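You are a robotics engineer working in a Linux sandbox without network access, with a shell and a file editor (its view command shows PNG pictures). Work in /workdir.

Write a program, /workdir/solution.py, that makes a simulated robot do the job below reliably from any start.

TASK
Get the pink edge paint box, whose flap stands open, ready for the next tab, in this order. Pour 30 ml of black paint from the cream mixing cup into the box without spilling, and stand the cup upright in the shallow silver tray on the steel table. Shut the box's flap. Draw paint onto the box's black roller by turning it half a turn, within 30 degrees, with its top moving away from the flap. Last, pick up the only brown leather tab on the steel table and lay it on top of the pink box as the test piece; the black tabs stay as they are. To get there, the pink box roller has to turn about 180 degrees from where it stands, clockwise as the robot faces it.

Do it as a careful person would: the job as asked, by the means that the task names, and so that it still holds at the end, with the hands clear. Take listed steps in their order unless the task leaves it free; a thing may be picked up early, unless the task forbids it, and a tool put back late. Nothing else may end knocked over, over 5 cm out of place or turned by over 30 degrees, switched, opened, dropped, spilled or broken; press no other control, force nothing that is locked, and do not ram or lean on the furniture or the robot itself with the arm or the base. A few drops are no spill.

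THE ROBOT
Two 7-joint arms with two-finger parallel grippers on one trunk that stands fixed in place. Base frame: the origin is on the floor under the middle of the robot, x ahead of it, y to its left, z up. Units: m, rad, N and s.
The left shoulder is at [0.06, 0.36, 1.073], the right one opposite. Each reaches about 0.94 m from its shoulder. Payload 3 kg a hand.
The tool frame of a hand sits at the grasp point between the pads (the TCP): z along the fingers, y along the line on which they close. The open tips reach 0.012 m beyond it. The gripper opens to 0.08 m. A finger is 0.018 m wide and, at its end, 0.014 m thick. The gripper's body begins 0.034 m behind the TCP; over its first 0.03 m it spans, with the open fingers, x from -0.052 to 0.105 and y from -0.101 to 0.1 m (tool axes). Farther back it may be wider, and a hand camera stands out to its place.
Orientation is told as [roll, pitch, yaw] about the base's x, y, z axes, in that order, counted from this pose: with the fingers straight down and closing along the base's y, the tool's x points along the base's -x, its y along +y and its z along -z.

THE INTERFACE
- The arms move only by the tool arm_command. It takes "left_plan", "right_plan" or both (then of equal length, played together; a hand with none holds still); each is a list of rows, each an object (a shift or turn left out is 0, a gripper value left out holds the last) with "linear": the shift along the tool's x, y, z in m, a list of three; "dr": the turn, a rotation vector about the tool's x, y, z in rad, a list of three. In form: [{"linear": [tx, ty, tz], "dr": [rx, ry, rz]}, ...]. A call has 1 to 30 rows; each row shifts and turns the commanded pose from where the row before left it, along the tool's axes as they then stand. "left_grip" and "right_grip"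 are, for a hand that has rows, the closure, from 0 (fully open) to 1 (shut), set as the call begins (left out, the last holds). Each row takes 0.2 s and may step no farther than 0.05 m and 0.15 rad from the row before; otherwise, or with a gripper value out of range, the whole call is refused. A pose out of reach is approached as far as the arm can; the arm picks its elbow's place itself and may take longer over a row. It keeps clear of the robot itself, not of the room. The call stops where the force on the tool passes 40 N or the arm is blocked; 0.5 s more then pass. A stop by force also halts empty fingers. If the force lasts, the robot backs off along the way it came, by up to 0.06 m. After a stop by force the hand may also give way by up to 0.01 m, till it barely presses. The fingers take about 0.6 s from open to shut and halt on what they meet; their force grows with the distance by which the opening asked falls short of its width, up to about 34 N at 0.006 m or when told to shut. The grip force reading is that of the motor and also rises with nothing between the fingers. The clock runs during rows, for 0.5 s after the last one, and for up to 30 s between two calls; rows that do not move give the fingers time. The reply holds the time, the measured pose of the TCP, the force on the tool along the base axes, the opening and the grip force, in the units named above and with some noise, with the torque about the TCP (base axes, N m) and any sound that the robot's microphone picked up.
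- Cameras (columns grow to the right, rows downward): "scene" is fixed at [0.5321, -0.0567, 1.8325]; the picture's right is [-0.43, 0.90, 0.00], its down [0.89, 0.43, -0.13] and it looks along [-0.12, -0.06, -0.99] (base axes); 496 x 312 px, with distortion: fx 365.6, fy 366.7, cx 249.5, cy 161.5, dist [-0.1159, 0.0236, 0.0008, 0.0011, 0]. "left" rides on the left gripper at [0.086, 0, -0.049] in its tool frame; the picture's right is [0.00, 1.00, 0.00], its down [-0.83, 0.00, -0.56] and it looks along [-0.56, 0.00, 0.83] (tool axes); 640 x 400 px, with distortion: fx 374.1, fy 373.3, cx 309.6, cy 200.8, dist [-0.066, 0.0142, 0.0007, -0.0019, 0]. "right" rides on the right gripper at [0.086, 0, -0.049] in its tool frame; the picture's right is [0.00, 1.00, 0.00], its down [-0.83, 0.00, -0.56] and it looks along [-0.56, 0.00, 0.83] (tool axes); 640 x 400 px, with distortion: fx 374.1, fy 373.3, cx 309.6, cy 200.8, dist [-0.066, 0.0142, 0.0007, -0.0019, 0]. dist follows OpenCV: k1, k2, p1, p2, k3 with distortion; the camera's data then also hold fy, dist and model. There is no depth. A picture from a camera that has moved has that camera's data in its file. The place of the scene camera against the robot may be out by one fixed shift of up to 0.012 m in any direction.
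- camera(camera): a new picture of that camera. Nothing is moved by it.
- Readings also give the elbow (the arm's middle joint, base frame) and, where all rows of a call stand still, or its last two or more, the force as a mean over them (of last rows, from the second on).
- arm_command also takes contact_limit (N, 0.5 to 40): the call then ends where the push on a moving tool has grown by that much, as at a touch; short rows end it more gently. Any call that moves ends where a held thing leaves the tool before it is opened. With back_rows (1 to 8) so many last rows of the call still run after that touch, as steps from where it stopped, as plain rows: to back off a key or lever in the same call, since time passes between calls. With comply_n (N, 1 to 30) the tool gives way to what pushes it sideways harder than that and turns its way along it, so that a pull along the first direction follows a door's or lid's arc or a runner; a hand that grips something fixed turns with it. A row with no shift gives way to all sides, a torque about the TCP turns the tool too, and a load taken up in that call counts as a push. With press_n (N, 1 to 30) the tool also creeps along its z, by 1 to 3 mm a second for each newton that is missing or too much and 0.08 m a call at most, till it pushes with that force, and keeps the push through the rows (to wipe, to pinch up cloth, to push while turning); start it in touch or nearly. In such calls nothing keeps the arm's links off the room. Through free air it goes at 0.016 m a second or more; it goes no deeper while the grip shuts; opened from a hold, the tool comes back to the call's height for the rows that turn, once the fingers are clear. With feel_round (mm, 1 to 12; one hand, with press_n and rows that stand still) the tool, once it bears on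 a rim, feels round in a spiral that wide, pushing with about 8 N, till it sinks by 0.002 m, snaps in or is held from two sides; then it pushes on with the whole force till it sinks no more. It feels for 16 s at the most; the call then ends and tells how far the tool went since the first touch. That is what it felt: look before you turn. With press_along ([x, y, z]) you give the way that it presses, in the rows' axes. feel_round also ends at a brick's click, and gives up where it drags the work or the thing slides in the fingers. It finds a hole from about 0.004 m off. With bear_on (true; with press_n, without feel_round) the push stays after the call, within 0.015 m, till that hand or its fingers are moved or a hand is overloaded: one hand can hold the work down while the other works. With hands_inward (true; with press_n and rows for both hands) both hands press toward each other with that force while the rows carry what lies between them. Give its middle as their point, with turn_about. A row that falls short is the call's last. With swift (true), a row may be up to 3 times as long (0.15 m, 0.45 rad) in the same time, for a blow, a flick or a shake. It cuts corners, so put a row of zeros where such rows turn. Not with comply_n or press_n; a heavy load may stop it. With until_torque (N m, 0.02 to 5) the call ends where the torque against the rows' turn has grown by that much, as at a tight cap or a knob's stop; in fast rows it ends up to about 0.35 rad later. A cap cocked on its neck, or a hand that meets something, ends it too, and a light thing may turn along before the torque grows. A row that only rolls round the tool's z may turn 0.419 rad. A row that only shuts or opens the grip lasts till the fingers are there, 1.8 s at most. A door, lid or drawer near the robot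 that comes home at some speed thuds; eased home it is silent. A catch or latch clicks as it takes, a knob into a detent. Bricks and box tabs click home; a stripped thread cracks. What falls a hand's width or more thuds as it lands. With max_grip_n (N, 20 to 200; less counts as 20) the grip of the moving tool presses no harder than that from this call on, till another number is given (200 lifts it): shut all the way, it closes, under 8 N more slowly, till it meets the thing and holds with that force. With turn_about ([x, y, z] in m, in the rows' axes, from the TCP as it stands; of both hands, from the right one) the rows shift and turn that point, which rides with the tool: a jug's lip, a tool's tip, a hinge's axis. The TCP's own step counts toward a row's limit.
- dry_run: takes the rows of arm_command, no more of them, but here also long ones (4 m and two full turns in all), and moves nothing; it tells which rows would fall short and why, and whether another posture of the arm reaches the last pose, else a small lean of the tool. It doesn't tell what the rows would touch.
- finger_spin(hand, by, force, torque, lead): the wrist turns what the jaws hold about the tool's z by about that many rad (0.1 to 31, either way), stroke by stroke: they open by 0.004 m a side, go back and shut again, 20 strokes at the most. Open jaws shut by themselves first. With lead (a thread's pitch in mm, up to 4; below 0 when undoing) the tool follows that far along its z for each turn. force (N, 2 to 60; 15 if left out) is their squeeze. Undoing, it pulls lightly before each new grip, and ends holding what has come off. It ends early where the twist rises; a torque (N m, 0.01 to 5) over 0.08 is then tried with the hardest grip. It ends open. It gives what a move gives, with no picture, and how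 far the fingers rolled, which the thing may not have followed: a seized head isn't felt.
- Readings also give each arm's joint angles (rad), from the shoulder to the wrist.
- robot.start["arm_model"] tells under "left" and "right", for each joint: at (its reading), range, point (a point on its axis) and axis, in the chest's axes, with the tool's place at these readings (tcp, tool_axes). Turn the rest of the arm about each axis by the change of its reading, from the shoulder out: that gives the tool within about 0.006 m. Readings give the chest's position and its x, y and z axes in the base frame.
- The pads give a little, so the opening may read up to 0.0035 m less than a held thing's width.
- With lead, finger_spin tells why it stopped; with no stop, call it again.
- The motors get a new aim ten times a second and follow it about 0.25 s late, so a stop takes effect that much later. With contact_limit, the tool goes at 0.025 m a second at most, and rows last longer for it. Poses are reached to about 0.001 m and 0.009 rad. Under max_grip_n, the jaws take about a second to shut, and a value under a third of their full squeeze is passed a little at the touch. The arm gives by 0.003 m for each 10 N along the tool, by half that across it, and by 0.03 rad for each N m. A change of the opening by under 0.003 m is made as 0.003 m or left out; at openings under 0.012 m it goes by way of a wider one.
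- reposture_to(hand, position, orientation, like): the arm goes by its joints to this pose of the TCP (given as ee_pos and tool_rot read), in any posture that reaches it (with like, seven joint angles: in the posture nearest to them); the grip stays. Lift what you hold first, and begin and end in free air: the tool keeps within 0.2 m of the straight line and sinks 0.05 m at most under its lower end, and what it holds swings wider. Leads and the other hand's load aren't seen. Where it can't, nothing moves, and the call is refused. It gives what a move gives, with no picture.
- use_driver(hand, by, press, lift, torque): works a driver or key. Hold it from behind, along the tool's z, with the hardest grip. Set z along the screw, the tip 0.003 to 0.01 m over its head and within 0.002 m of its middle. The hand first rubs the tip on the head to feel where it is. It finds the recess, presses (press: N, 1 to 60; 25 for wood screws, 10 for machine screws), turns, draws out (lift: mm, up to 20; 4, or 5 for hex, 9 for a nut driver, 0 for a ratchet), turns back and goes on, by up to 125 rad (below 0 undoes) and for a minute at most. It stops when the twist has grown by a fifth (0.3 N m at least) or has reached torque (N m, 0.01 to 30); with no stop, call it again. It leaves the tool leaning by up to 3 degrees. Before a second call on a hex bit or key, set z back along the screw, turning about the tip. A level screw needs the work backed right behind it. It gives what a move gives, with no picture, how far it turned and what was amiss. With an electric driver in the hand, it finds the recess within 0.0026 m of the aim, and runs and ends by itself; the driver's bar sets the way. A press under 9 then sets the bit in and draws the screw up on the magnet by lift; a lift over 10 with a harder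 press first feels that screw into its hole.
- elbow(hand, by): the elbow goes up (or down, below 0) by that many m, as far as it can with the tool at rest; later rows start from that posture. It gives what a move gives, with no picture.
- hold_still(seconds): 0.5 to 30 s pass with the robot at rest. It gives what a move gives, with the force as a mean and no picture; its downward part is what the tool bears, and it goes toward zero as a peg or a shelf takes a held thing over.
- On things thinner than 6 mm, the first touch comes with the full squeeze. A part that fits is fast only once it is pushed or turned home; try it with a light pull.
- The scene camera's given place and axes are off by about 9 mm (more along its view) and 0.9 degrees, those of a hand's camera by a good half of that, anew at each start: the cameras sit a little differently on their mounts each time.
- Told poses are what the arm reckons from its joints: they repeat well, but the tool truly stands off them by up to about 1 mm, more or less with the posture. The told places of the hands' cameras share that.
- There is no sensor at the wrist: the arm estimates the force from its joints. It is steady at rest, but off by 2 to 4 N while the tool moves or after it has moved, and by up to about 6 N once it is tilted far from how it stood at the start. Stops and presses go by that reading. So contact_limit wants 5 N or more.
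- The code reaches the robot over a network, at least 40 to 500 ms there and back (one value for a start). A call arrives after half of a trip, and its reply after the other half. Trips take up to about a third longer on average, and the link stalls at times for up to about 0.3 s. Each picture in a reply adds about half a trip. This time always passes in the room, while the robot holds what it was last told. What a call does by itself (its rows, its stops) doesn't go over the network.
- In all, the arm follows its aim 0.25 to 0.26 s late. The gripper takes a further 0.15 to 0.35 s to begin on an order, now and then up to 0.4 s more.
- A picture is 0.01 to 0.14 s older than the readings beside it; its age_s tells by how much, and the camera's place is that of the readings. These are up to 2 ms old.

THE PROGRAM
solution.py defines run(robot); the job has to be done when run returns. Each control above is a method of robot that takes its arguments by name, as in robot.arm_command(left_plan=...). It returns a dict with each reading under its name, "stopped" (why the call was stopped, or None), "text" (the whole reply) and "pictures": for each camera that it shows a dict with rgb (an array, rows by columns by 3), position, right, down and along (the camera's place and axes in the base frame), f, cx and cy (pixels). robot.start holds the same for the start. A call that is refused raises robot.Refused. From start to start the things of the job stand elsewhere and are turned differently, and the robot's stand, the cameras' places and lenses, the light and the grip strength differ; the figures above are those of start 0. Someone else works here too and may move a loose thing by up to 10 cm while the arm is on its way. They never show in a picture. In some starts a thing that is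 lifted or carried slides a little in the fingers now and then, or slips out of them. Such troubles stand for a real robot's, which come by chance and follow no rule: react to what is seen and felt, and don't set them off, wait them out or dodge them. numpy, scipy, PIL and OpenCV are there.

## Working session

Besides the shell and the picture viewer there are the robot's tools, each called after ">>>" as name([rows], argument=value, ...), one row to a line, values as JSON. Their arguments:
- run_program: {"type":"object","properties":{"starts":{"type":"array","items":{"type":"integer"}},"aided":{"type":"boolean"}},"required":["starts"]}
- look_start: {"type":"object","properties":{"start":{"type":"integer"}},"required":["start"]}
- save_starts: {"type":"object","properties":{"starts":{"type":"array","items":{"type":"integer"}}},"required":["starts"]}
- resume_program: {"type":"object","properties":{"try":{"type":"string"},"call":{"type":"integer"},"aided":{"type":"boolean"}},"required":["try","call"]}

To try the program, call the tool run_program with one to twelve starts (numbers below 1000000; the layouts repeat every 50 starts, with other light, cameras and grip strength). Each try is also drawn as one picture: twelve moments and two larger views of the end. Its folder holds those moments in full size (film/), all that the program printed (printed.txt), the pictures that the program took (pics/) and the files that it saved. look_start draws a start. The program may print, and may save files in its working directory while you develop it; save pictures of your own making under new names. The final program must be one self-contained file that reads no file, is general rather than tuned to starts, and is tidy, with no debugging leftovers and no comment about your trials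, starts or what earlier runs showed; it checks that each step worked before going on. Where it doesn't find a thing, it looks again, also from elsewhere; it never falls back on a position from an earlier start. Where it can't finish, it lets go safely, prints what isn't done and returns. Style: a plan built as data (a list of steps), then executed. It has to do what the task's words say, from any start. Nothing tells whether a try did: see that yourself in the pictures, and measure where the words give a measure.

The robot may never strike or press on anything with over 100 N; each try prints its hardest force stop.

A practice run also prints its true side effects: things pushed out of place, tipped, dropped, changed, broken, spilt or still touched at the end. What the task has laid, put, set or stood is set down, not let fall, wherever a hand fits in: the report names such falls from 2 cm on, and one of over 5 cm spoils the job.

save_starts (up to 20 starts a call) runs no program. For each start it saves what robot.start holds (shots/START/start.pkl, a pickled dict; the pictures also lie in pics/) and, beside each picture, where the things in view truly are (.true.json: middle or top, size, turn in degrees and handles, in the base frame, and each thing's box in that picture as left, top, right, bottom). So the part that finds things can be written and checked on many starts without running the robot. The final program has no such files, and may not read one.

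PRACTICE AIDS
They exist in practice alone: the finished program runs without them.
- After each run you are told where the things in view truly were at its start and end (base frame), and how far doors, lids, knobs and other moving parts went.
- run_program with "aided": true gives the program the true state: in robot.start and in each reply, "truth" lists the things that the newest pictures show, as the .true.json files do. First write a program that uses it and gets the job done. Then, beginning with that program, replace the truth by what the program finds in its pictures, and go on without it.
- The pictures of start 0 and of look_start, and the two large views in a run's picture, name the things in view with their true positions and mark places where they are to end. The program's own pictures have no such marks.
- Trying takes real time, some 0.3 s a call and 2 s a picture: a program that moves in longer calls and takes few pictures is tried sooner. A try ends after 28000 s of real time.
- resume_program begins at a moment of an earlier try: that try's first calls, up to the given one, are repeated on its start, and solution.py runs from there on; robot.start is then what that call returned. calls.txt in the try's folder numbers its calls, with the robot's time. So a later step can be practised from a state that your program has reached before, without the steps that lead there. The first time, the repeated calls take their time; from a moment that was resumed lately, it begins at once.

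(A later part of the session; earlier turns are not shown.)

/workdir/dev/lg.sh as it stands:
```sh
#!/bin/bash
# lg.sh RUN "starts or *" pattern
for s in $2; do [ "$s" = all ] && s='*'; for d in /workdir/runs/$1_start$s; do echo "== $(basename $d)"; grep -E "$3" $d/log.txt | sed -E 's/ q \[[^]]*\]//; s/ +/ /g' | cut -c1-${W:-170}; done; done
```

>>> run_program(starts=[76,85,87,88,91,92,93,94,95,96,97,98])

```text
start 76: the program ran to its end; ended at 231 s after 121 calls; force stops 0; side effects: none; picture: runs/043_start76/film.png
truly, at the start (base frame, m): mixing cup middle [0.59, -0.18, 0.795], turned -90.0 degrees; edge paint box middle [0.41, -0.144, 0.788], turned -95.0 degrees; drying tray middle [0.75, -0.195, 0.758], turned 0.0 degrees; pink paint box flap middle [0.41, -0.145, 0.838], turned to 115.0 degrees (shut 0.0, open 115.0); pink box roller middle [0.408, -0.174, 0.794], turned to 0.0 degrees (shut 0.0, open 360.0); leather tab middle [0.448, 0.297, 0.751], turned 89.0 degrees; round bamboo stand middle [0.424, -0.149, 0.759], turned -90.0 degrees; leather tab middle [0.374, 0.057, 0.751], turned -88.0 degrees; leather tab middle [0.397, 0.064, 0.751], turned -66.0 degrees; leather tab middle [0.39, -0.018, 0.751], turned -58.0 degrees; leather tab middle [0.42, 0.053, 0.751], turned -68.0 degrees; leather tab middle [0.471, -0.025, 0.76], turned -30.0 degrees; leather tab middle [0.534, -0.114, 0.753], turned -30.0 degrees; leather tab middle [0.51, -0.094, 0.761], turned 11.0 degrees; leather tab middle [0.476, -0.002, 0.754], turned 37.0 degrees; leather tab middle [0.482, -0.026, 0.758], turned 3.0 degrees
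truly, at the end (base frame, m): mixing cup middle [0.725, -0.21, 0.797], turned -79.0 degrees; edge paint box middle [0.411, -0.144, 0.788], turned -95.0 degrees; drying tray middle [0.75, -0.195, 0.758], turned 0.0 degrees; pink paint box flap middle [0.414, -0.103, 0.807], turned to -0.0 degrees (shut 0.0, open 115.0); pink box roller middle [0.408, -0.174, 0.794], turned to 183.0 degrees (shut 0.0, open 360.0); leather tab middle [0.414, -0.119, 0.809], turned -4.0 degrees; wiping rag middle [0.486, 0.193, 0.76], its own corners [[0.407, 0.237, 0.759], [0.412, 0.141, 0.762], [0.56, 0.12, 0.757], [0.552, 0.213, 0.76]], 39% lying open; leather tab middle [0.549, 0.126, 0.751], turned -45.0 degrees; leather tab middle [0.489, 0.077, 0.751], turned -40.0 degrees
truly, parts that move: pink paint box flap turns from 0 (shut) to 115 (open) degrees: 115 at the start, -0 to 115 on the way, -0 at the end; pink box roller turns from 0 (shut) to 360 (open) degrees: 0 at the start, 0 to 183.6 on the way, 183 at the end
Poured 30.3 ml.
Turned the roller by 177 degrees.
Done.

start 85: the program ran to its end; ended at 233 s after 143 calls; force stops 0; side effects: none; picture: runs/043_start85/film.png
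truly, at the start (base frame, m): mixing cup middle [0.596, -0.202, 0.795], turned -60.0 degrees; edge paint box middle [0.41, -0.144, 0.788], turned -95.0 degrees; drying tray middle [0.75, -0.195, 0.758], turned 0.0 degrees; pink paint box flap middle [0.41, -0.145, 0.838], turned to 115.0 degrees (shut 0.0, open 115.0); pink box roller middle [0.408, -0.174, 0.794], turned to 0.0 degrees (shut 0.0, open 360.0); leather tab middle [0.447, 0.323, 0.751], turned -168.0 degrees; leather tab middle [0.689, 0.127, 0.758], turned -51.0 degrees; leather tab middle [0.677, 0.121, 0.755], turned 25.0 degrees; leather tab middle [0.672, 0.113, 0.756], turned -4.0 degrees; leather tab middle [0.688, 0.125, 0.754], turned -52.0 degrees; round bamboo stand middle [0.424, -0.148, 0.759], turned -90.0 degrees; leather tab middle [0.692, 0.101, 0.759], turned 30.0 degrees; leather tab middle [0.716, 0.124, 0.756], turned -36.0 degrees; leather tab middle [0.704, 0.137, 0.752], turned -19.0 degrees; leather tab middle [0.734, 0.121, 0.757], turned -33.0 degrees; leather tab middle [0.706, 0.102, 0.756], turned -8.0 degrees
truly, at the end (base frame, m): mixing cup middle [0.729, -0.208, 0.797], turned -50.0 degrees; edge paint box middle [0.411, -0.144, 0.788], turned -95.0 degrees; drying tray middle [0.75, -0.195, 0.758], turned 0.0 degrees; pink paint box flap middle [0.414, -0.103, 0.807], turned to -0.0 degrees (shut 0.0, open 115.0); pink box roller middle [0.408, -0.174, 0.794], turned to 182.5 degrees (shut 0.0, open 360.0); leather tab middle [0.414, -0.117, 0.809], turned 176.0 degrees; wiping rag middle [0.486, 0.193, 0.76], its own corners [[0.407, 0.237, 0.759], [0.412, 0.141, 0.762], [0.56, 0.12, 0.757], [0.552, 0.213, 0.76]], 39% lying open; leather tab middle [0.549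, 0.126, 0.751], turned -45.0 degrees; leather tab middle [0.489, 0.078, 0.751], turned -40.0 degrees; leather tab middle [0.569, 0.092, 0.758], turned 1.0 degrees
truly, parts that move: pink paint box flap turns from 0 (shut) to 115 (open) degrees: 115 at the start, -0 to 115 on the way, -0 at the end; pink box roller turns from 0 (shut) to 360 (open) degrees: 0 at the start, 0 to 185.1 on the way, 182.5 at the end
Poured 31.4 ml.
Turned the roller by 180 degrees.
Done.

start 87: the program ran to its end; ended at 243 s after 127 calls; force stops 0; side effects: none; picture: runs/043_start87/film.png
truly, at the start (base frame, m): mixing cup middle [0.64, -0.23, 0.795], turned -90.0 degrees; edge paint box middle [0.46, -0.194, 0.788], turned -95.0 degrees; drying tray middle [0.8, -0.245, 0.758], turned 0.0 degrees; pink paint box flap middle [0.46, -0.195, 0.838], turned to 115.0 degrees (shut 0.0, open 115.0); pink box roller middle [0.458, -0.224, 0.794], turned to 0.0 degrees (shut 0.0, open 360.0); leather tab middle [0.595, 0.276, 0.751], turned 163.0 degrees; round bamboo stand middle [0.474, -0.198, 0.759], turned -90.0 degrees; leather tab middle [0.424, 0.007, 0.751], turned -88.0 degrees; leather tab middle [0.446, 0.014, 0.751], turned -66.0 degrees; leather tab middle [0.47, 0.003, 0.751], turned -68.0 degrees; leather tab middle [0.44, -0.068, 0.751], turned -58.0 degrees; leather tab middle [0.56, -0.144, 0.761], turned 11.0 degrees; leather tab middle [0.584, -0.164, 0.753], turned -30.0 degrees; leather tab middle [0.57, -0.153, 0.753], turned 18.0 degrees; leather tab middle [0.573, -0.146, 0.759], turned -12.0 degrees; leather tab middle [0.544, -0.136, 0.755], turned -35.0 degrees
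truly, at the end (base frame, m): mixing cup middle [0.773, -0.258, 0.797], turned -79.0 degrees; edge paint box middle [0.461, -0.194, 0.788], turned -95.0 degrees; drying tray middle [0.8, -0.245, 0.758], turned 0.0 degrees; pink paint box flap middle [0.464, -0.152, 0.807], turned to -0.0 degrees (shut 0.0, open 115.0); pink box roller middle [0.458, -0.224, 0.794], turned to 185.9 degrees (shut 0.0, open 360.0); leather tab middle [0.465, -0.168, 0.809], turned 175.0 degrees; wiping rag middle [0.536, 0.143, 0.76], its own corners [[0.457, 0.187, 0.759], [0.462, 0.091, 0.762], [0.61, 0.07, 0.757], [0.602, 0.163, 0.76]], 39% lying open
truly, parts that move: pink paint box flap turns from 0 (shut) to 115 (open) degrees: 115 at the start, -0 to 115 on the way, -0 at the end; pink box roller turns from 0 (shut) to 360 (open) degrees: 0 at the start, 0 to 185.9 on the way, 185.9 at the end
Poured 28.7 ml.
Turned the roller by 179 degrees.
Done.

start 88: the program ran to its end; ended at 534 s after 327 calls; force stops 0; side effects: none; picture: runs/043_start88/film.png
truly, at the start (base frame, m): mixing cup middle [0.656, -0.203, 0.795], turned -60.0 degrees; edge paint box middle [0.36, -0.144, 0.788], turned -95.0 degrees; drying tray middle [0.853, -0.153, 0.758], turned -104.0 degrees; pink paint box flap middle [0.36, -0.145, 0.838], turned to 115.0 degrees (shut 0.0, open 115.0); pink box roller middle [0.358, -0.174, 0.794], turned to 0.0 degrees (shut 0.0, open 360.0); leather tab middle [0.639, 0.126, 0.758], turned -51.0 degrees; leather tab middle [0.666, 0.124, 0.756], turned -36.0 degrees; leather tab middle [0.642, 0.101, 0.759], turned 30.0 degrees; leather tab middle [0.684, 0.121, 0.757], turned -33.0 degrees; leather tab middle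 [0.638, 0.125, 0.754], turned -52.0 degrees; leather tab middle [0.656, 0.102, 0.756], turned -8.0 degrees; leather tab middle [0.627, 0.121, 0.755], turned 25.0 degrees; leather tab middle [0.622, 0.112, 0.756], turned -4.0 degrees; leather tab middle [0.654, 0.137, 0.752], turned -19.0 degrees; leather tab middle [0.675, 0.119, 0.754], turned 8.0 degrees; leather tab middle [0.657, 0.115, 0.752], turned -55.0 degrees
truly, at the end (base frame, m): mixing cup middle [0.835, -0.177, 0.797], turned -50.0 degrees; edge paint box middle [0.361, -0.144, 0.788], turned -95.0 degrees; drying tray middle [0.853, -0.153, 0.758], turned -104.0 degrees; pink paint box flap middle [0.364, -0.103, 0.807], turned to -0.0 degrees (shut 0.0, open 115.0); pink box roller middle [0.358, -0.174, 0.794], turned to 179.7 degrees (shut 0.0, open 360.0); leather tab middle [0.364, -0.118, 0.809], turned -5.0 degrees; wiping rag middle [0.436, 0.193, 0.76], its own corners [[0.357, 0.237, 0.759], [0.362, 0.141, 0.762], [0.51, 0.12, 0.757], [0.502, 0.213, 0.76]], 39% lying open; leather tab middle [0.499, 0.126, 0.751], turned -45.0 degrees; leather tab middle [0.519, 0.092, 0.758], turned 1.0 degrees; leather tab middle [0.482, 0.08, 0.754], turned 33.0 degrees; leather tab middle [0.516, 0.082, 0.756], turned -33.0 degrees; leather tab middle [0.439, 0.077, 0.751], turned -40.0 degrees; leather tab middle [0.47, 0.075, 0.752], turned 75.0 degrees; leather tab middle [0.509, 0.073, 0.757], turned 5.0 degrees; leather tab middle [0.545, 0.08, 0.758], turned -39.0 degrees
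truly, parts that move: pink paint box flap turns from 0 (shut) to 115 (open) degrees: 115 at the start, -0 to 115 on the way, -0 at the end; pink box roller turns from 0 (shut) to 360 (open) degrees: 0 at the start, 0 to 182 on the way, 179.7 at the end
Poured 29.1 ml.
Turned the roller by 178 degrees.
Done.

start 91: the program ran to its end; ended at 268 s after 145 calls; force stops 0; side effects: none; picture: runs/043_start91/film.png
truly, at the start (base frame, m): mixing cup middle [0.64, -0.13, 0.795], turned -90.0 degrees; edge paint box middle [0.46, -0.094, 0.788], turned -95.0 degrees; drying tray middle [0.8, -0.145, 0.758], turned 0.0 degrees; pink paint box flap middle [0.46, -0.095, 0.838], turned to 115.0 degrees (shut 0.0, open 115.0); pink box roller middle [0.458, -0.124, 0.794], turned to 0.0 degrees (shut 0.0, open 360.0); leather tab middle [0.641, 0.228, 0.751], turned 30.0 degrees; wiping rag middle [0.536, 0.243, 0.76], its own corners [[0.457, 0.287, 0.759], [0.462, 0.191, 0.762], [0.61, 0.17, 0.757], [0.602, 0.263, 0.76]], 39% lying open; leather tab middle [0.599, 0.176, 0.751], turned -45.0 degrees; leather tab middle [0.619, 0.142, 0.758], turned 1.0 degrees; leather tab middle [0.616, 0.132, 0.756], turned -33.0 degrees; leather tab middle [0.609, 0.123, 0.757], turned 5.0 degrees; leather tab middle [0.582, 0.13, 0.754], turned 33.0 degrees; leather tab middle [0.626, 0.147, 0.753], turned 3.0 degrees; leather tab middle [0.645, 0.13, 0.758], turned -39.0 degrees; leather tab middle [0.57, 0.125, 0.752], turned 75.0 degrees; leather tab middle [0.608, 0.129, 0.752], turned 15.0 degrees
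truly, at the end (base frame, m): mixing cup middle [0.776, -0.16, 0.797], turned -79.0 degrees; edge paint box middle [0.461, -0.094, 0.788], turned -95.0 degrees; drying tray middle [0.8, -0.145, 0.758], turned 0.0 degrees; pink paint box flap middle [0.464, -0.052, 0.807], turned to -0.0 degrees (shut 0.0, open 115.0); pink box roller middle [0.458, -0.124, 0.794], turned to 175.5 degrees (shut 0.0, open 360.0); leather tab middle [0.464, -0.067, 0.809], turned -5.0 degrees; wiping rag middle [0.537, 0.242, 0.76], its own corners [[0.459, 0.287, 0.759], [0.465, 0.189, 0.762], [0.614, 0.169, 0.758], [0.604, 0.262, 0.759]], 40% lying open; leather tab middle [0.446, 0.114, 0.751], turned -66.0 degrees; leather tab middle [0.599, 0.174, 0.751], turned -42.0 degrees; leather tab middle [0.539, 0.128, 0.751], turned -40.0 degrees; leather tab middle [0.424, 0.107, 0.751], turned -88.0 degrees; leather tab middle [0.47, 0.103, 0.751], turned -68.0 degrees; leather tab middle [0.547, 0.114, 0.753], turned -79.0 degrees; leather tab middle [0.582, 0.13, 0.754], turned 33.0 degrees; leather tab middle [0.57, 0.125, 0.752], turned 75.0 degrees; leather tab middle [0.619, 0.142, 0.758], turned 1.0 degrees
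truly, parts that move: pink paint box flap turns from 0 (shut) to 115 (open) degrees: 115 at the start, -0 to 115 on the way, -0 at the end; pink box roller turns from 0 (shut) to 360 (open) degrees: 0 at the start, 0 to 176.7 on the way, 175.5 at the end
Poured 29.2 ml.
Turned the roller by 172 degrees.
Done.

start 92: the program ran to its end; ended at 245 s after 143 calls; force stops 0; side effects: none; picture: runs/043_start92/film.png
truly, at the start (base frame, m): mixing cup middle [0.59, -0.28, 0.795], turned -90.0 degrees; edge paint box middle [0.41, -0.244, 0.788], turned -95.0 degrees; drying tray middle [0.75, -0.295, 0.758], turned 0.0 degrees; pink paint box flap middle [0.41, -0.245, 0.838], turned to 115.0 degrees (shut 0.0, open 115.0); pink box roller middle [0.408, -0.274, 0.794], turned to 0.0 degrees (shut 0.0, open 360.0); leather tab middle [0.461, 0.244, 0.751], turned -47.0 degrees; leather tab middle [0.569, -0.008, 0.758], turned 1.0 degrees; round bamboo stand middle [0.424, -0.249, 0.759], turned -90.0 degrees; leather tab middle [0.595, -0.02, 0.758], turned -39.0 degrees; leather tab middle [0.622, -0.01, 0.758], turned -68.0 degrees; leather tab middle [0.566, -0.018, 0.756], turned -33.0 degrees; leather tab middle [0.611, -0.01, 0.756], turned 33.0 degrees; leather tab middle [0.559, -0.027, 0.757], turned 5.0 degrees; leather tab middle [0.576, -0.004, 0.753], turned 3.0 degrees; leather tab middle [0.549, 0.026, 0.751], turned -45.0 degrees; leather tab middle [0.566, -0.024, 0.754], turned 3.0 degrees
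truly, at the end (base frame, m): mixing cup middle [0.724, -0.305, 0.797], turned -79.0 degrees; edge paint box middle [0.411, -0.244, 0.788], turned -95.0 degrees; drying tray middle [0.75, -0.295, 0.758], turned 0.0 degrees; pink paint box flap middle [0.414, -0.202, 0.807], turned to -0.0 degrees (shut 0.0, open 115.0); pink box roller middle [0.408, -0.274, 0.794], turned to 185.3 degrees (shut 0.0, open 360.0); leather tab middle [0.414, -0.22, 0.809], turned -5.0 degrees; wiping rag middle [0.486, 0.093, 0.76], its own corners [[0.407, 0.137, 0.759], [0.412, 0.041, 0.762], [0.56, 0.02, 0.757], [0.552, 0.113, 0.76]], 39% lying open
truly, parts that move: pink paint box flap turns from 0 (shut) to 115 (open) degrees: 115 at the start, -0 to 115 on the way, -0 at the end; pink box roller turns from 0 (shut) to 360 (open) degrees: 0 at the start, 0 to 185.3 on the way, 185.3 at the end
Poured 28.6 ml.
Turned the roller by 171 degrees.
Done.

start 93: the program ran to its end; ended at 292 s after 148 calls; force stops 0; side effects: none; picture: runs/043_start93/film.png
truly, at the start (base frame, m): mixing cup middle [0.577, -0.228, 0.795], turned 89.0 degrees; edge paint box middle [0.36, -0.194, 0.788], turned -95.0 degrees; drying tray middle [0.879, -0.225, 0.758], turned 156.0 degrees; pink paint box flap middle [0.36, -0.195, 0.838], turned to 115.0 degrees (shut 0.0, open 115.0); pink box roller middle [0.358, -0.224, 0.794], turned to 0.0 degrees (shut 0.0, open 360.0); leather tab middle [0.545, 0.03, 0.758], turned -39.0 degrees; leather tab middle [0.572, 0.04, 0.758], turned -68.0 degrees; leather tab middle [0.561, 0.01, 0.757], turned 51.0 degrees; leather tab middle [0.519, 0.042, 0.758], turned 1.0 degrees; leather tab middle [0.561,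 0.04, 0.756], turned 33.0 degrees; leather tab middle [0.516, 0.032, 0.756], turned -33.0 degrees; leather tab middle [0.509, 0.023, 0.757], turned 5.0 degrees; leather tab middle [0.508, 0.001, 0.758], turned -36.0 degrees; leather tab middle [0.598, 0.026, 0.756], turned 18.0 degrees; leather tab middle [0.584, 0.014, 0.755], turned -13.0 degrees; leather tab middle [0.566, -0.002, 0.755], turned 8.0 degrees
truly, at the end (base frame, m): mixing cup middle [0.856, -0.229, 0.797], turned 100.0 degrees; edge paint box middle [0.361, -0.194, 0.788], turned -95.0 degrees; drying tray middle [0.879, -0.225, 0.758], turned 156.0 degrees; pink paint box flap middle [0.364, -0.152, 0.807], turned to -0.0 degrees (shut 0.0, open 115.0); pink box roller middle [0.358, -0.224, 0.794], turned to 194.2 degrees (shut 0.0, open 360.0); leather tab middle [0.363, -0.168, 0.809], turned -4.0 degrees; wiping rag middle [0.436, 0.143, 0.76], its own corners [[0.358, 0.189, 0.76], [0.361, 0.092, 0.762], [0.509, 0.069, 0.757], [0.502, 0.163, 0.76]], 40% lying open
truly, parts that move: pink paint box flap turns from 0 (shut) to 115 (open) degrees: 115 at the start, -0 to 115 on the way, -0 at the end; pink box roller turns from 0 (shut) to 360 (open) degrees: 0 at the start, 0 to 194.2 on the way, 194.2 at the end
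Poured 30.5 ml.
Turned the roller by 180 degrees.
Done.

start 94: the program ran to its end; ended at 220 s after 139 calls; force stops 0; side effects: none; picture: runs/043_start94/film.png
truly, at the start (base frame, m): mixing cup middle [0.425, -0.247, 0.795], turned 19.0 degrees; edge paint box middle [0.26, -0.194, 0.788], turned -95.0 degrees; drying tray middle [0.791, -0.176, 0.758], turned -9.0 degrees; pink paint box flap middle [0.26, -0.195, 0.838], turned to 115.0 degrees (shut 0.0, open 115.0); pink box roller middle [0.258, -0.224, 0.794], turned to 0.0 degrees (shut 0.0, open 360.0); leather tab middle [0.527, -0.015, 0.762], turned 18.0 degrees; leather tab middle [0.471, -0.056, 0.757], turned 57.0 degrees; leather tab middle [0.501, -0.078, 0.759], turned -5.0 degrees; leather tab middle [0.449, -0.069, 0.76], turned 13.0 degrees; leather tab middle [0.515, -0.077, 0.759], turned -22.0 degrees; leather tab middle [0.518, -0.039, 0.757], turned 41.0 degrees; leather tab middle [0.447, -0.041, 0.757], turned -40.0 degrees; leather tab middle [0.479, -0.018, 0.755], turned 1.0 degrees; leather tab middle [0.539, -0.011, 0.761], turned 20.0 degrees; leather tab middle [0.528, -0.061, 0.758], turned -19.0 degrees; leather tab middle [0.501, -0.033, 0.754], turned -62.0 degrees
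truly, at the end (base frame, m): mixing cup middle [0.763, -0.185, 0.797], turned 28.0 degrees; edge paint box middle [0.261, -0.194, 0.788], turned -95.0 degrees; drying tray middle [0.791, -0.176, 0.758], turned -9.0 degrees; pink paint box flap middle [0.264, -0.152, 0.807], turned to -0.0 degrees (shut 0.0, open 115.0); pink box roller middle [0.258, -0.224, 0.794], turned to 181.7 degrees (shut 0.0, open 360.0); leather tab middle [0.263, -0.17, 0.809], turned 176.0 degrees; wiping rag middle [0.336, 0.143, 0.76], its own corners [[0.257, 0.187, 0.759], [0.262, 0.091, 0.762], [0.41, 0.07, 0.757], [0.402, 0.163, 0.76]], 39% lying open
truly, parts that move: pink paint box flap turns from 0 (shut) to 115 (open) degrees: 115 at the start, -0 to 115 on the way, -0 at the end; pink box roller turns from 0 (shut) to 360 (open) degrees: 0 at the start, 0 to 182.5 on the way, 181.7 at the end
Poured 29.9 ml.
Turned the roller by 176 degrees.
Done.

start 95: the program ran to its end; ended at 354 s after 209 calls; force stops 0; side effects: none; picture: runs/043_start95/film.png
truly, at the start (base frame, m): mixing cup middle [0.59, -0.18, 0.795], turned -90.0 degrees; edge paint box middle [0.41, -0.144, 0.788], turned -95.0 degrees; drying tray middle [0.75, -0.195, 0.758], turned 0.0 degrees; pink paint box flap middle [0.41, -0.145, 0.838], turned to 115.0 degrees (shut 0.0, open 115.0); pink box roller middle [0.408, -0.174, 0.794], turned to 0.0 degrees (shut 0.0, open 360.0); leather tab middle [0.609, 0.183, 0.751], turned 157.0 degrees; leather tab middle [0.42, 0.053, 0.751], turned -68.0 degrees; leather tab middle [0.397, 0.064, 0.751], turned -66.0 degrees; leather tab middle [0.374, 0.057, 0.751], turned -88.0 degrees; leather tab middle [0.471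, -0.025, 0.76], turned -30.0 degrees; leather tab middle [0.491, 0.005, 0.758], turned 54.0 degrees; leather tab middle [0.39, -0.018, 0.751], turned -58.0 degrees; leather tab middle [0.476, -0.002, 0.754], turned 37.0 degrees; leather tab middle [0.482, -0.026, 0.758], turned 3.0 degrees; leather tab middle [0.512, 0.008, 0.761], turned -64.0 degrees; leather tab middle [0.497, 0.064, 0.753], turned -79.0 degrees
truly, at the end (base frame, m): mixing cup middle [0.722, -0.209, 0.797], turned -80.0 degrees; edge paint box middle [0.411, -0.144, 0.788], turned -95.0 degrees; drying tray middle [0.75, -0.195, 0.758], turned 0.0 degrees; pink paint box flap middle [0.414, -0.103, 0.807], turned to -0.0 degrees (shut 0.0, open 115.0); pink box roller middle [0.408, -0.174, 0.794], turned to 181.8 degrees (shut 0.0, open 360.0); leather tab middle [0.413, -0.119, 0.809], turned 175.0 degrees; wiping rag middle [0.486, 0.193, 0.76], its own corners [[0.407, 0.237, 0.759], [0.412, 0.141, 0.762], [0.56, 0.12, 0.757], [0.552, 0.213, 0.76]], 39% lying open; leather tab middle [0.549, 0.125, 0.751], turned -45.0 degrees; leather tab middle [0.489, 0.077, 0.751], turned -40.0 degrees
truly, parts that move: pink paint box flap turns from 0 (shut) to 115 (open) degrees: 115 at the start, -0 to 115 on the way, -0 at the end; pink box roller turns from 0 (shut) to 360 (open) degrees: 0 at the start, 0 to 181.8 on the way, 181.8 at the end
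Poured 28.5 ml.
Turned the roller by 180 degrees.
Done.

start 96: the program ran to its end; ended at 207 s after 121 calls; force stops 0; side effects: none; picture: runs/043_start96/film.png
truly, at the start (base frame, m): mixing cup middle [0.59, -0.13, 0.795], turned -90.0 degrees; edge paint box middle [0.41, -0.094, 0.788], turned -95.0 degrees; drying tray middle [0.75, -0.145, 0.758], turned 0.0 degrees; pink paint box flap middle [0.41, -0.095, 0.838], turned to 115.0 degrees (shut 0.0, open 115.0); pink box roller middle [0.408, -0.124, 0.794], turned to 0.0 degrees (shut 0.0, open 360.0); leather tab middle [0.491, 0.369, 0.751], turned 53.0 degrees; leather tab middle [0.569, 0.142, 0.758], turned 1.0 degrees; leather tab middle [0.549, 0.176, 0.751], turned -45.0 degrees; wiping rag middle [0.486, 0.243, 0.76], its own corners [[0.407, 0.287, 0.759], [0.412, 0.191, 0.762], [0.56, 0.17, 0.757], [0.552, 0.263, 0.76]], 39% lying open; leather tab middle [0.622, 0.14, 0.758], turned -68.0 degrees; leather tab middle [0.611, 0.14, 0.756], turned 33.0 degrees; leather tab middle [0.595, 0.13, 0.758], turned -39.0 degrees; leather tab middle [0.576, 0.147, 0.753], turned 3.0 degrees; leather tab middle [0.689, 0.177, 0.758], turned -51.0 degrees; leather tab middle [0.612, 0.144, 0.752], turned 7.0 degrees; leather tab middle [0.672, 0.163, 0.756], turned -4.0 degrees
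truly, at the end (base frame, m): mixing cup middle [0.73, -0.159, 0.797], turned -79.0 degrees; edge paint box middle [0.409, -0.093, 0.788], turned -94.0 degrees; drying tray middle [0.75, -0.145, 0.758], turned 0.0 degrees; pink paint box flap middle [0.412, -0.052, 0.807], turned to -0.0 degrees (shut 0.0, open 115.0); pink box roller middle [0.407, -0.123, 0.794], turned to 182.9 degrees (shut 0.0, open 360.0); leather tab middle [0.413, -0.067, 0.809], turned -3.0 degrees; wiping rag middle [0.486, 0.243, 0.76], its own corners [[0.407, 0.287, 0.759], [0.412, 0.191, 0.762], [0.56, 0.17, 0.757], [0.552, 0.263, 0.76]], 39% lying open; leather tab middle [0.549, 0.176, 0.751], turned -45.0 degrees; leather tab middle [0.489, 0.128, 0.751], turned -40.0 degrees; leather tab middle [0.569, 0.142, 0.758], turned 1.0 degrees; leather tab middle [0.532, 0.13, 0.754], turned 33.0 degrees; leather tab middle [0.52, 0.125, 0.752], turned 75.0 degrees; leather tab middle [0.497, 0.114, 0.753], turned -79.0 degrees; leather tab middle [0.566, 0.132, 0.756], turned -33.0 degrees; leather tab middle [0.396, 0.114, 0.751], turned -66.0 degrees; leather tab middle [0.559, 0.123, 0.757], turned 5.0 degrees
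truly, parts that move: pink paint box flap turns from 0 (shut) to 115 (open) degrees: 115 at the start, -0 to 115 on the way, -0 at the end; pink box roller turns from 0 (shut) to 360 (open) degrees: 0 at the start, 0 to 182.9 on the way, 182.9 at the end
Poured 29.5 ml.
Turned the roller by 173 degrees.
Done.

start 97: the program ran to its end; ended at 295 s after 187 calls; force stops 0; side effects: tab was pushed out of place; tab was pushed out of place; tab was pushed out of place; brown tab was dropped, not set down; leather tab was let fall 6 cm into its place; picture: runs/043_start97/film.png
truly, at the start (base frame, m): mixing cup middle [0.622, -0.196, 0.795], turned -54.0 degrees; edge paint box middle [0.46, -0.144, 0.788], turned -95.0 degrees; drying tray middle [0.8, -0.195, 0.758], turned 0.0 degrees; pink paint box flap middle [0.46, -0.145, 0.838], turned to 115.0 degrees (shut 0.0, open 115.0); pink box roller middle [0.458, -0.174, 0.794], turned to 0.0 degrees (shut 0.0, open 360.0); leather tab middle [0.546, 0.345, 0.751], turned 39.0 degrees; wiping rag middle [0.536, 0.193, 0.76], its own corners [[0.457, 0.237, 0.759], [0.462, 0.141, 0.762], [0.61, 0.12, 0.757], [0.602, 0.213, 0.76]], 39% lying open; leather tab middle [0.599, 0.126, 0.751], turned -45.0 degrees; leather tab middle [0.539, 0.078, 0.751], turned -40.0 degrees; leather tab middle [0.582, 0.08, 0.754], turned 33.0 degrees; leather tab middle [0.57, 0.075, 0.752], turned 75.0 degrees; leather tab middle [0.547, 0.064, 0.753], turned -79.0 degrees; leather tab middle [0.619, 0.092, 0.758], turned 1.0 degrees; leather tab middle [0.616, 0.082, 0.756], turned -33.0 degrees; leather tab middle [0.609, 0.073, 0.757], turned 5.0 degrees; leather tab middle [0.608, 0.079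, 0.752], turned 15.0 degrees
truly, at the end (base frame, m): mixing cup middle [0.778, -0.209, 0.797], turned -49.0 degrees; edge paint box middle [0.461, -0.144, 0.788], turned -95.0 degrees; drying tray middle [0.8, -0.195, 0.758], turned 0.0 degrees; pink paint box flap middle [0.464, -0.102, 0.807], turned to -0.0 degrees (shut 0.0, open 115.0); pink box roller middle [0.458, -0.174, 0.794], turned to 184.0 degrees (shut 0.0, open 360.0); leather tab middle [0.489, -0.015, 0.751], turned 82.0 degrees; wiping rag middle [0.536, 0.193, 0.76], its own corners [[0.457, 0.237, 0.759], [0.462, 0.141, 0.762], [0.61, 0.12, 0.757], [0.602, 0.213, 0.76]], 39% lying open; leather tab middle [0.599, 0.126, 0.751], turned -45.0 degrees
truly, parts that move: pink paint box flap turns from 0 (shut) to 115 (open) degrees: 115 at the start, -0 to 115 on the way, -0 at the end; pink box roller turns from 0 (shut) to 360 (open) degrees: 0 at the start, 0 to 184.6 on the way, 184 at the end
Poured 28.5 ml.
Turned the roller by 173 degrees.
Trying to lay the brown tab on the box: the left hand did not get there (stopped in row 4 (left hand): the held thing left the tool; the commanded pose is now the measured one).
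Trying to lay the brown tab on the box: the fingers find no room round the tab.
Trying to lay the brown tab on the box: the fingers find no room round the tab.
Trying to lay the brown tab on the box: the fingers find no room round the tab.
Trying to lay the brown tab on the box: the fingers find no room round the tab.
Not done: lay the brown tab on the box.

start 98: the program ran to its end; ended at 307 s after 151 calls; force stops 0; side effects: none; picture: runs/043_start98/film.png
truly, at the start (base frame, m): mixing cup middle [0.606, -0.254, 0.795], turned -172.0 degrees; edge paint box middle [0.41, -0.194, 0.788], turned -95.0 degrees; drying tray middle [0.912, -0.221, 0.758], turned -90.0 degrees; pink paint box flap middle [0.41, -0.195, 0.838], turned to 115.0 degrees (shut 0.0, open 115.0); pink box roller middle [0.408, -0.224, 0.794], turned to 0.0 degrees (shut 0.0, open 360.0); leather tab middle [0.446, 0.251, 0.751], turned 36.0 degrees; leather tab middle [0.396, 0.014, 0.751], turned -66.0 degrees; leather tab middle [0.42, 0.003, 0.751], turned -68.0 degrees; leather tab middle [0.374, 0.007, 0.751], turned -88.0 degrees; leather tab middle [0.489, 0.028, 0.751], turned -40.0 degrees; leather tab middle [0.497, 0.014, 0.753], turned -79.0 degrees; leather tab middle [0.491, -0.044, 0.758], turned 54.0 degrees; leather tab middle [0.512, -0.042, 0.761], turned -64.0 degrees; leather tab middle [0.471, -0.075, 0.76], turned -30.0 degrees; leather tab middle [0.476, -0.052, 0.754], turned 37.0 degrees; leather tab middle [0.528, -0.017, 0.761], turned 74.0 degrees
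truly, at the end (base frame, m): mixing cup middle [0.899, -0.234, 0.797], turned -161.0 degrees; edge paint box middle [0.41, -0.194, 0.788], turned -95.0 degrees; drying tray middle [0.912, -0.221, 0.758], turned -90.0 degrees; pink paint box flap middle [0.414, -0.152, 0.807], turned to -0.0 degrees (shut 0.0, open 115.0); pink box roller middle [0.408, -0.224, 0.794], turned to 178.5 degrees (shut 0.0, open 360.0); leather tab middle [0.413, -0.167, 0.809], turned -3.0 degrees; wiping rag middle [0.486, 0.143, 0.76], its own corners [[0.407, 0.187, 0.759], [0.412, 0.091, 0.762], [0.56, 0.07, 0.757], [0.552, 0.163, 0.76]], 39% lying open
truly, parts that move: pink paint box flap turns from 0 (shut) to 115 (open) degrees: 115 at the start, -0 to 115 on the way, -0 at the end; pink box roller turns from 0 (shut) to 360 (open) degrees: 0 at the start, -0.1 to 182.5 on the way, 178.5 at the end
Poured 30.5 ml.
Turned the roller by 179 degrees.
Done.
```

```bash
cd /workdir; awk '/STEP lay/{f=1} f' runs/043_start97/log.txt | sed -E 's/ q \[[^]]*\]//; s/ +/ /g' | cut -c1-170 | head -75; W=120 dev/lg.sh 043 "88 95" "pinch|free|UNW"
```

```text
STEP lay the brown tab on the box
l t=174.4 [0.5614 0.2115 1.0655] az 170 ln 30.0 err [-1.6 0.1 0.3] 0.3 F [-3.9, 0.8, -1.8] op 0.0 
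 tabs [(0.4, [0.5456, 0.343], -141), (0.35, [0.5456, 0.343], -141), (0.34, [0.5456, 0.343], -141), (0.25, [0.5456, 0.343], -141)]
l t=176.5 [0.555 0.3314 0.8704] az 129 ln 20.0 err [-0.6 0.1 0.4] 0.2 F [-3.6, 2.6, 0.8] op 0.0 
 tabs [(0.39, [0.5457, 0.3455], -140), (0.37, [0.5456, 0.3455], -141), (0.33, [0.5456, 0.3454], -140), (0.31, [0.5456, 0.3455], -141)]
 tab [0.5457 0.3455 0.752 ] -140 
l t=178.0 [0.5482 0.3424 0.839 ] az 130 ln 0.0 err [-0.1 -0.4 0.8] 0.3 F [-0.6, -0.2, -0.8] op 0.0421 
l t=181.5 [0.5482 0.3422 0.7673] az 130 ln 0.0 err [0. 0.3 0.3] 0.3 F [-1.5, 1.9, -0.7] op 0.0421 
l t=184.0 [0.5482 0.3423 0.758 ] az 130 ln 0.0 err [0.2 0.8 4.4] 0.3 F [-1.5, 1.7, 1.0] op 0.0421 MISS stopped in row 9 (left hand): the force on the tool changed by as m
l t=184.8 [0.5484 0.3431 0.7625] az 129 ln 0.0 err [-1. -0.2 0.1] 0.3 F [-1.1, 2.7, 0.2] op 0.0421 
l t=187.0 [0.548 0.343 0.7625] az 129 ln 0.0 err [-0.5 -0. -0. ] 0.1 F [-0.7, 2.7, -0.2] op 0.0304 
l t=188.0 [0.5478 0.343 0.7735] az 129 ln 0.0 err [-0.6 -0.3 -0.6] 0.1 F [-2.1, 0.3, -1.5] op 0.0304 
 pinch tips 0.7505 aside 0.0 ends [0.9 4. ] opening 0.0304 
l t=189.6 [0.5476 0.3429 0.7632] az 129 ln 0.0 err [0. 0.3 0.6] 0.1 F [-2.4, -0.2, 0.8] op 0.0304 
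l t=191.3 [0.5476 0.343 0.7634] az 129 ln 0.0 err [-0.1 0.1 0.5] 0.1 F [-2.1, -0.5, 0.7] op 0.0423 
l t=192.1 [0.5476 0.3425 0.7625] az 129 ln 0.0 err [ 0.3 -0.4 0.3] 0.1 F [-2.6, 2.2, 0.8] op 0.0423 
l t=194.1 [0.5477 0.3423 0.7626] az 129 ln 0.0 err [ 0.2 -0.2 -0.2] 0.1 F [-1.4, 2.6, 0.4] op 0.0304 
l t=195.2 [0.5478 0.3422 0.7735] az 129 ln 0.0 err [-0.1 -0.2 -0.5] 0.1 F [-1.4, 0.5, -1.3] op 0.0304 
 pinch tips 0.7505 aside 0.001 ends [1.4 4.1] opening 0.0304 
l t=196.8 [0.5478 0.3421 0.7632] az 129 ln 0.0 err [0.1 0.3 0.6] 0.1 F [-1.9, 0.0, -0.3] op 0.0304 
l t=198.2 [0.5478 0.3422 0.7634] az 129 ln 0.0 err [-0. 0.2 0.4] 0.1 F [-1.6, 0.0, -0.2] op 0.0423 
l t=199.0 [0.5492 0.3437 0.7625] az 129 ln 0.0 err [ 0.1 0.2 -0.2] 0.1 F [-2.1, 1.5, -1.2] op 0.0423 
l t=201.1 [0.5492 0.3438 0.7624] az 129 ln 0.0 err [ 0.1 0.1 -0.1] 0.4 F [-1.5, 0.8, -0.1] op 0.0304 
l t=202.1 [0.5493 0.3438 0.7734] az 129 ln 0.0 err [-0.1 -0.3 0.1] 0.1 F [-1.9, 0.8, -2.3] op 0.0304 
 pinch tips 0.7505 aside -0.001 ends [4.9 9.3] opening 0.0304 
l t=203.5 [0.5492 0.3437 0.802 ] az 129 ln 0.0 err [-0.4 0.2 -0.4] 0.1 F [-2.7, 0.4, -1.2] op 0.0304 
l t=206.6 [0.4727 0.001 0.8018] az 85 ln 0.0 err [-0.6 -0.2 0.1] 0.2 F [-1.6, 0.6, -2.0] op 0.0304 
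 box again [ 0.4593 -0.1464 0.808 ] -4.5 fit 0.90 
l t=208.1 [ 0.463 -0.1216 0.832 ] az 85 ln 0.0 err [ 6.5 84.6 -1.6] 0.1 F [-2.4, -0.5, 0.2] op 0.0244 MISS stopped in row 4 (left hand): the held thing left the tool; the
STEP lay the brown tab on the box
l t=208.9 [ 0.4695 -0.037 0.832 ] az 85 ln 0.0 err [-0.3 -0.2 -0.3] 0.1 F [-3.5, 2.0, -1.6] op 0.0244 
l t=211.5 [0.5552 0.3339 0.8704] az 130 ln 20.0 err [0.7 0.5 0.4] 0.3 F [-2.7, 1.1, -2.9] op 0.0244 
 tabs []
l t=212.6 [0.5555 0.3341 0.9 ] az 130 ln 20.0 err [-0.7 0.2 0.6] 0.0 F [-3.3, 1.9, -1.1] op 0.0244 
l t=214.4 [0.5659 0.3419 1.0655] az 170 ln 30.0 err [-1. -0.2 0.1] 0.4 F [-3.1, 3.0, -2.3] op 0.0244 
 tabs []
l t=216.1 [0.5614 0.2115 1.0655] az 170 ln 30.0 err [ 0.1 -0.2 -0. ] 0.4 F [-3.2, 1.2, -1.4] op 0.0244 
 tabs [(0.22, [0.5037, -0.0219], 85), (0.16, [0.5037, -0.0219], 85), (0.12, [0.5038, -0.0222], 85)]
l t=218.7 [ 0.5186 -0.0219 0.8704] az 180 ln 20.0 err [ 0.2 -0.6 -0. ] 0.5 F [-2.2, 0.9, -1.2] op 0.0244 
 tabs [(0.36, [0.5039, -0.0172], 81), (0.34, [0.504, -0.0172], 81), (0.34, [0.5039, -0.0172], 81), (0.26, [0.5037, -0.0172], 81)]
 tab [ 0.5039 -0.0172 0.752 ] 81 
l t=220.5 [ 0.4228 -0.0172 0.8979] az 180 ln -10.0 err [-0.1 -0.3 -0.1] 0.5 F [0.3, 1.5, -0.4] op 0.0244 
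 tabs [(0.23, [0.5081, -0.0173], 77)]
 free? [ 0.5024 -0.0173 0.7575] 
l t=222.3 [ 0.5173 -0.0173 0.8759] az 180 ln 20.0 err [-0.2 0.4 0.2] 0.2 F [-2.7, 0.6, -1.1] op 0.0244 
 tabs [(0.38, [0.5024, -0.0171], 81), (0.36, [0.5023, -0.0172], 81), (0.31, [0.5023, -0.0172], 81), (0.23, [0.5021, -0.0172], 81)]
 tab [ 0.5024 -0.0171 0.7575] 81 
l t=224.2 [ 0.4213 -0.0171 0.9034] az 180 ln -10.0 err [0.2 0.1 0.2] 0.3 F [-2.0, 0.5, -2.1] op 0.0244 
 tabs [(0.27, [0.5021, -0.0176], 78)]
 free? [ 0.5025 -0.0171 0.7571] 
l t=228.0 [ 0.5018 -0.0211 0.8445] az 81 ln 0.0 err [-0.5 -0.9 -0.3] 0.3 F [-1.7, 2.1, -1.9] op 0.0423 
l t=232.0 [ 0.5016 -0.0214 0.7724] az 81 ln 0.0 err [-0.1 -0.2 2.1] 0.5 F [-2.7, 2.0, 1.1] op 0.0423 MISS stopped in row 2 (left hand): the force on the tool changed by a
 free blocked 81 twist 90 at 0.7625
l t=233.2 [ 0.5018 -0.0211 0.8445] az 81 ln 0.0 err [-0.1 0.9 -0.5] 0.5 F [-1.9, 2.5, -0.1] op 0.0423 
STEP lay the brown tab on the box
l t=234.2 [ 0.5018 -0.0207 0.9 ] az 81 ln 0.0 err [-0.2 0.5 0.3] 0.4 F [-2.1, 1.8, -0.4] op 0.0423 
l t=237.7 [0.5614 0.2115 1.0655] az 170 ln 30.0 err [-0.1 0.2 -0. ] 0.1 F [-2.9, 2.6, -1.0] op 0.0423 
 tabs [(0.27, [0.5046, -0.0215], 85), (0.23, [0.5047, -0.0214], 85), (0.17, [0.5046, -0.0215], 85), (0.14, [0.5048, -0.0214], 85)]
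l t=240.2 [ 0.5196 -0.0215 0.8704] az 180 ln 20.0 err [ 0.2 0.4 -0. ] 0.2 F [-2.1, 2.1, -2.6] op 0.0423 
 tabs [(0.37, [0.5049, -0.0176], 82), (0.35, [0.505, -0.0176], 81), (0.32, [0.5048, -0.0175], 81), (0.3, [0.505, -0.0176], 82)]
 tab [ 0.5049 -0.0176 0.752 ] 82 
l t=242.0 [ 0.4238 -0.0176 0.8979] az 180 ln -10.0 err [0.8 0.1 0.1] 0.4 F [-0.7, 0.5, 1.6] op 0.0423 
 tabs [(0.21, [0.5086, -0.0165], 74)]
 free? [ 0.5036 -0.0177 0.7568] 
l t=243.8 [ 0.5185 -0.0177 0.8752] az 180 ln 20.0 err [-0.8 -0. 0.5] 0.4 F [-2.4, -0.6, -1.7] op 0.0423 
 tabs [(0.37, [0.5037, -0.017], 82), (0.37, [0.5036, -0.017], 82), (0.32, [0.5037, -0.0171], 82), (0.29, [0.5035, -0.017], 82)]
 tab [ 0.5037 -0.017 0.7568] 82 
l t=245.7 [ 0.4225 -0.017 0.9027] az 180 ln -10.0 err [ 0.5 0. -0.7] 0.3 F [0.4, 1.8, -1.5] op 0.0423 
 tabs [(0.24, [0.5041, -0.0171], 78)]
 free? [ 0.5035 -0.017 0.7573] 
l t=249.6 [ 0.5031 -0.021 0.8438] az 82 ln 0.0 err [ 0.2 0. -0.6] 0.3 F [-1.7, 0.6, -1.7] op 0.0423 
l t=253.4 [ 0.5032 -0.021 0.7716] az 82 ln 0.0 err [-0.2 -0.3 2.1] 0.1 F [-1.2, 2.2, 0.7] op 0.0423 MISS stopped in row 2 (left hand): the force on the tool changed by as
 free blocked 82 twist 90 at 0.7617
l t=254.4 [ 0.5031 -0.021 0.8438] az 82 ln 0.0 err [-0.2 1.1 -0.3] 0.3 F [-2.8, 1.9, -2.2] op 0.0423 
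STEP lay the brown tab on the box
== 043_start88
 pinch tips 0.7506 aside 0.0 ends [1.5 1.8] opening 0.0303 
 pinch tips 0.7506 aside 0.001 ends [1.6 5.1] opening 0.0303 
 pinch tips 0.7506 aside -0.001 ends [-0.2 4.2] opening 0.0303 
 pinch tips 0.7506 aside 0.0 ends [0.3 2.7] opening 0.0303 
 pinch tips 0.7504 aside 0.0 ends [2. 2.] opening 0.0303 
 pinch tips 0.7504 aside 0.001 ends [0.9 4. ] opening 0.0303 
 pinch tips 0.7504 aside -0.001 ends [1.9 3.7] opening 0.0303 
 pinch tips 0.7504 aside 0.0 ends [1.5 7.4] opening 0.0299 
 pinch tips 0.7505 aside 0.0 ends [2.1 2.4] opening 0.0303 
 pinch tips 0.7505 aside 0.001 ends [0.1 3.9] opening 0.0303 
 pinch tips 0.7505 aside -0.001 ends [1.8 2.7] opening 0.0303 
 pinch tips 0.7505 aside 0.0 ends [2.7 9.8] opening 0.0299 
 pinch tips 0.7505 aside 0.0 ends [-0.9 -0.6] opening 0.0303 
 pinch tips 0.7505 aside 0.001 ends [1.9 6. ] opening 0.0303 
 pinch tips 0.7505 aside -0.001 ends [3.1 8.1] opening 0.0299 
 pinch tips 0.7505 aside 0.0 ends [1.6 6.3] opening 0.0303 
 pinch tips 0.7505 aside 0.0 ends [0.2 0.5] opening 0.0303 
 pinch tips 0.7505 aside 0.001 ends [0.3 3.8] opening 0.0303 
 pinch tips 0.7505 aside -0.001 ends [0.6 5.6] opening 0.0299 
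 pinch tips 0.7505 aside 0.0 ends [0.4 4.2] opening 0.0303 
 pinch tips 0.7505 aside 0.0 ends [1.7 2.9] opening 0.0303 
 pinch tips 0.7505 aside 0.001 ends [0.1 4.2] opening 0.0303 
 pinch tips 0.7505 aside -0.001 ends [2.1 7.1] opening 0.0299 
 pinch tips 0.7505 aside 0.0 ends [1.3 3.4] opening 0.0303 
 pinch tips 0.7505 aside 0.0 ends [2.7 3.3] opening 0.0303 
== 043_start95
 pinch tips 0.7504 aside 0.0 ends [0.8 2.9] opening 0.0302 
 pinch tips 0.7504 aside 0.001 ends [2.5 3.7] opening 0.0302 
 pinch tips 0.7504 aside -0.001 ends [2. 6.1] opening 0.0299 
 pinch tips 0.7504 aside 0.0 ends [2.3 2.9] opening 0.0302 
 pinch tips 0.7505 aside 0.0 ends [0.9 4.7] opening 0.0302 
 pinch tips 0.7505 aside 0.001 ends [1.5 2.7] opening 0.0302 
 pinch tips 0.7505 aside -0.001 ends [1.5 8.3] opening 0.0295 
 pinch tips 0.7505 aside 0.0 ends [1.7 2.3] opening 0.0302 
 pinch tips 0.7505 aside 0.0 ends [0.5 4.9] opening 0.0302 
 pinch tips 0.7505 aside 0.001 ends [2.8 4. ] opening 0.0302 
```

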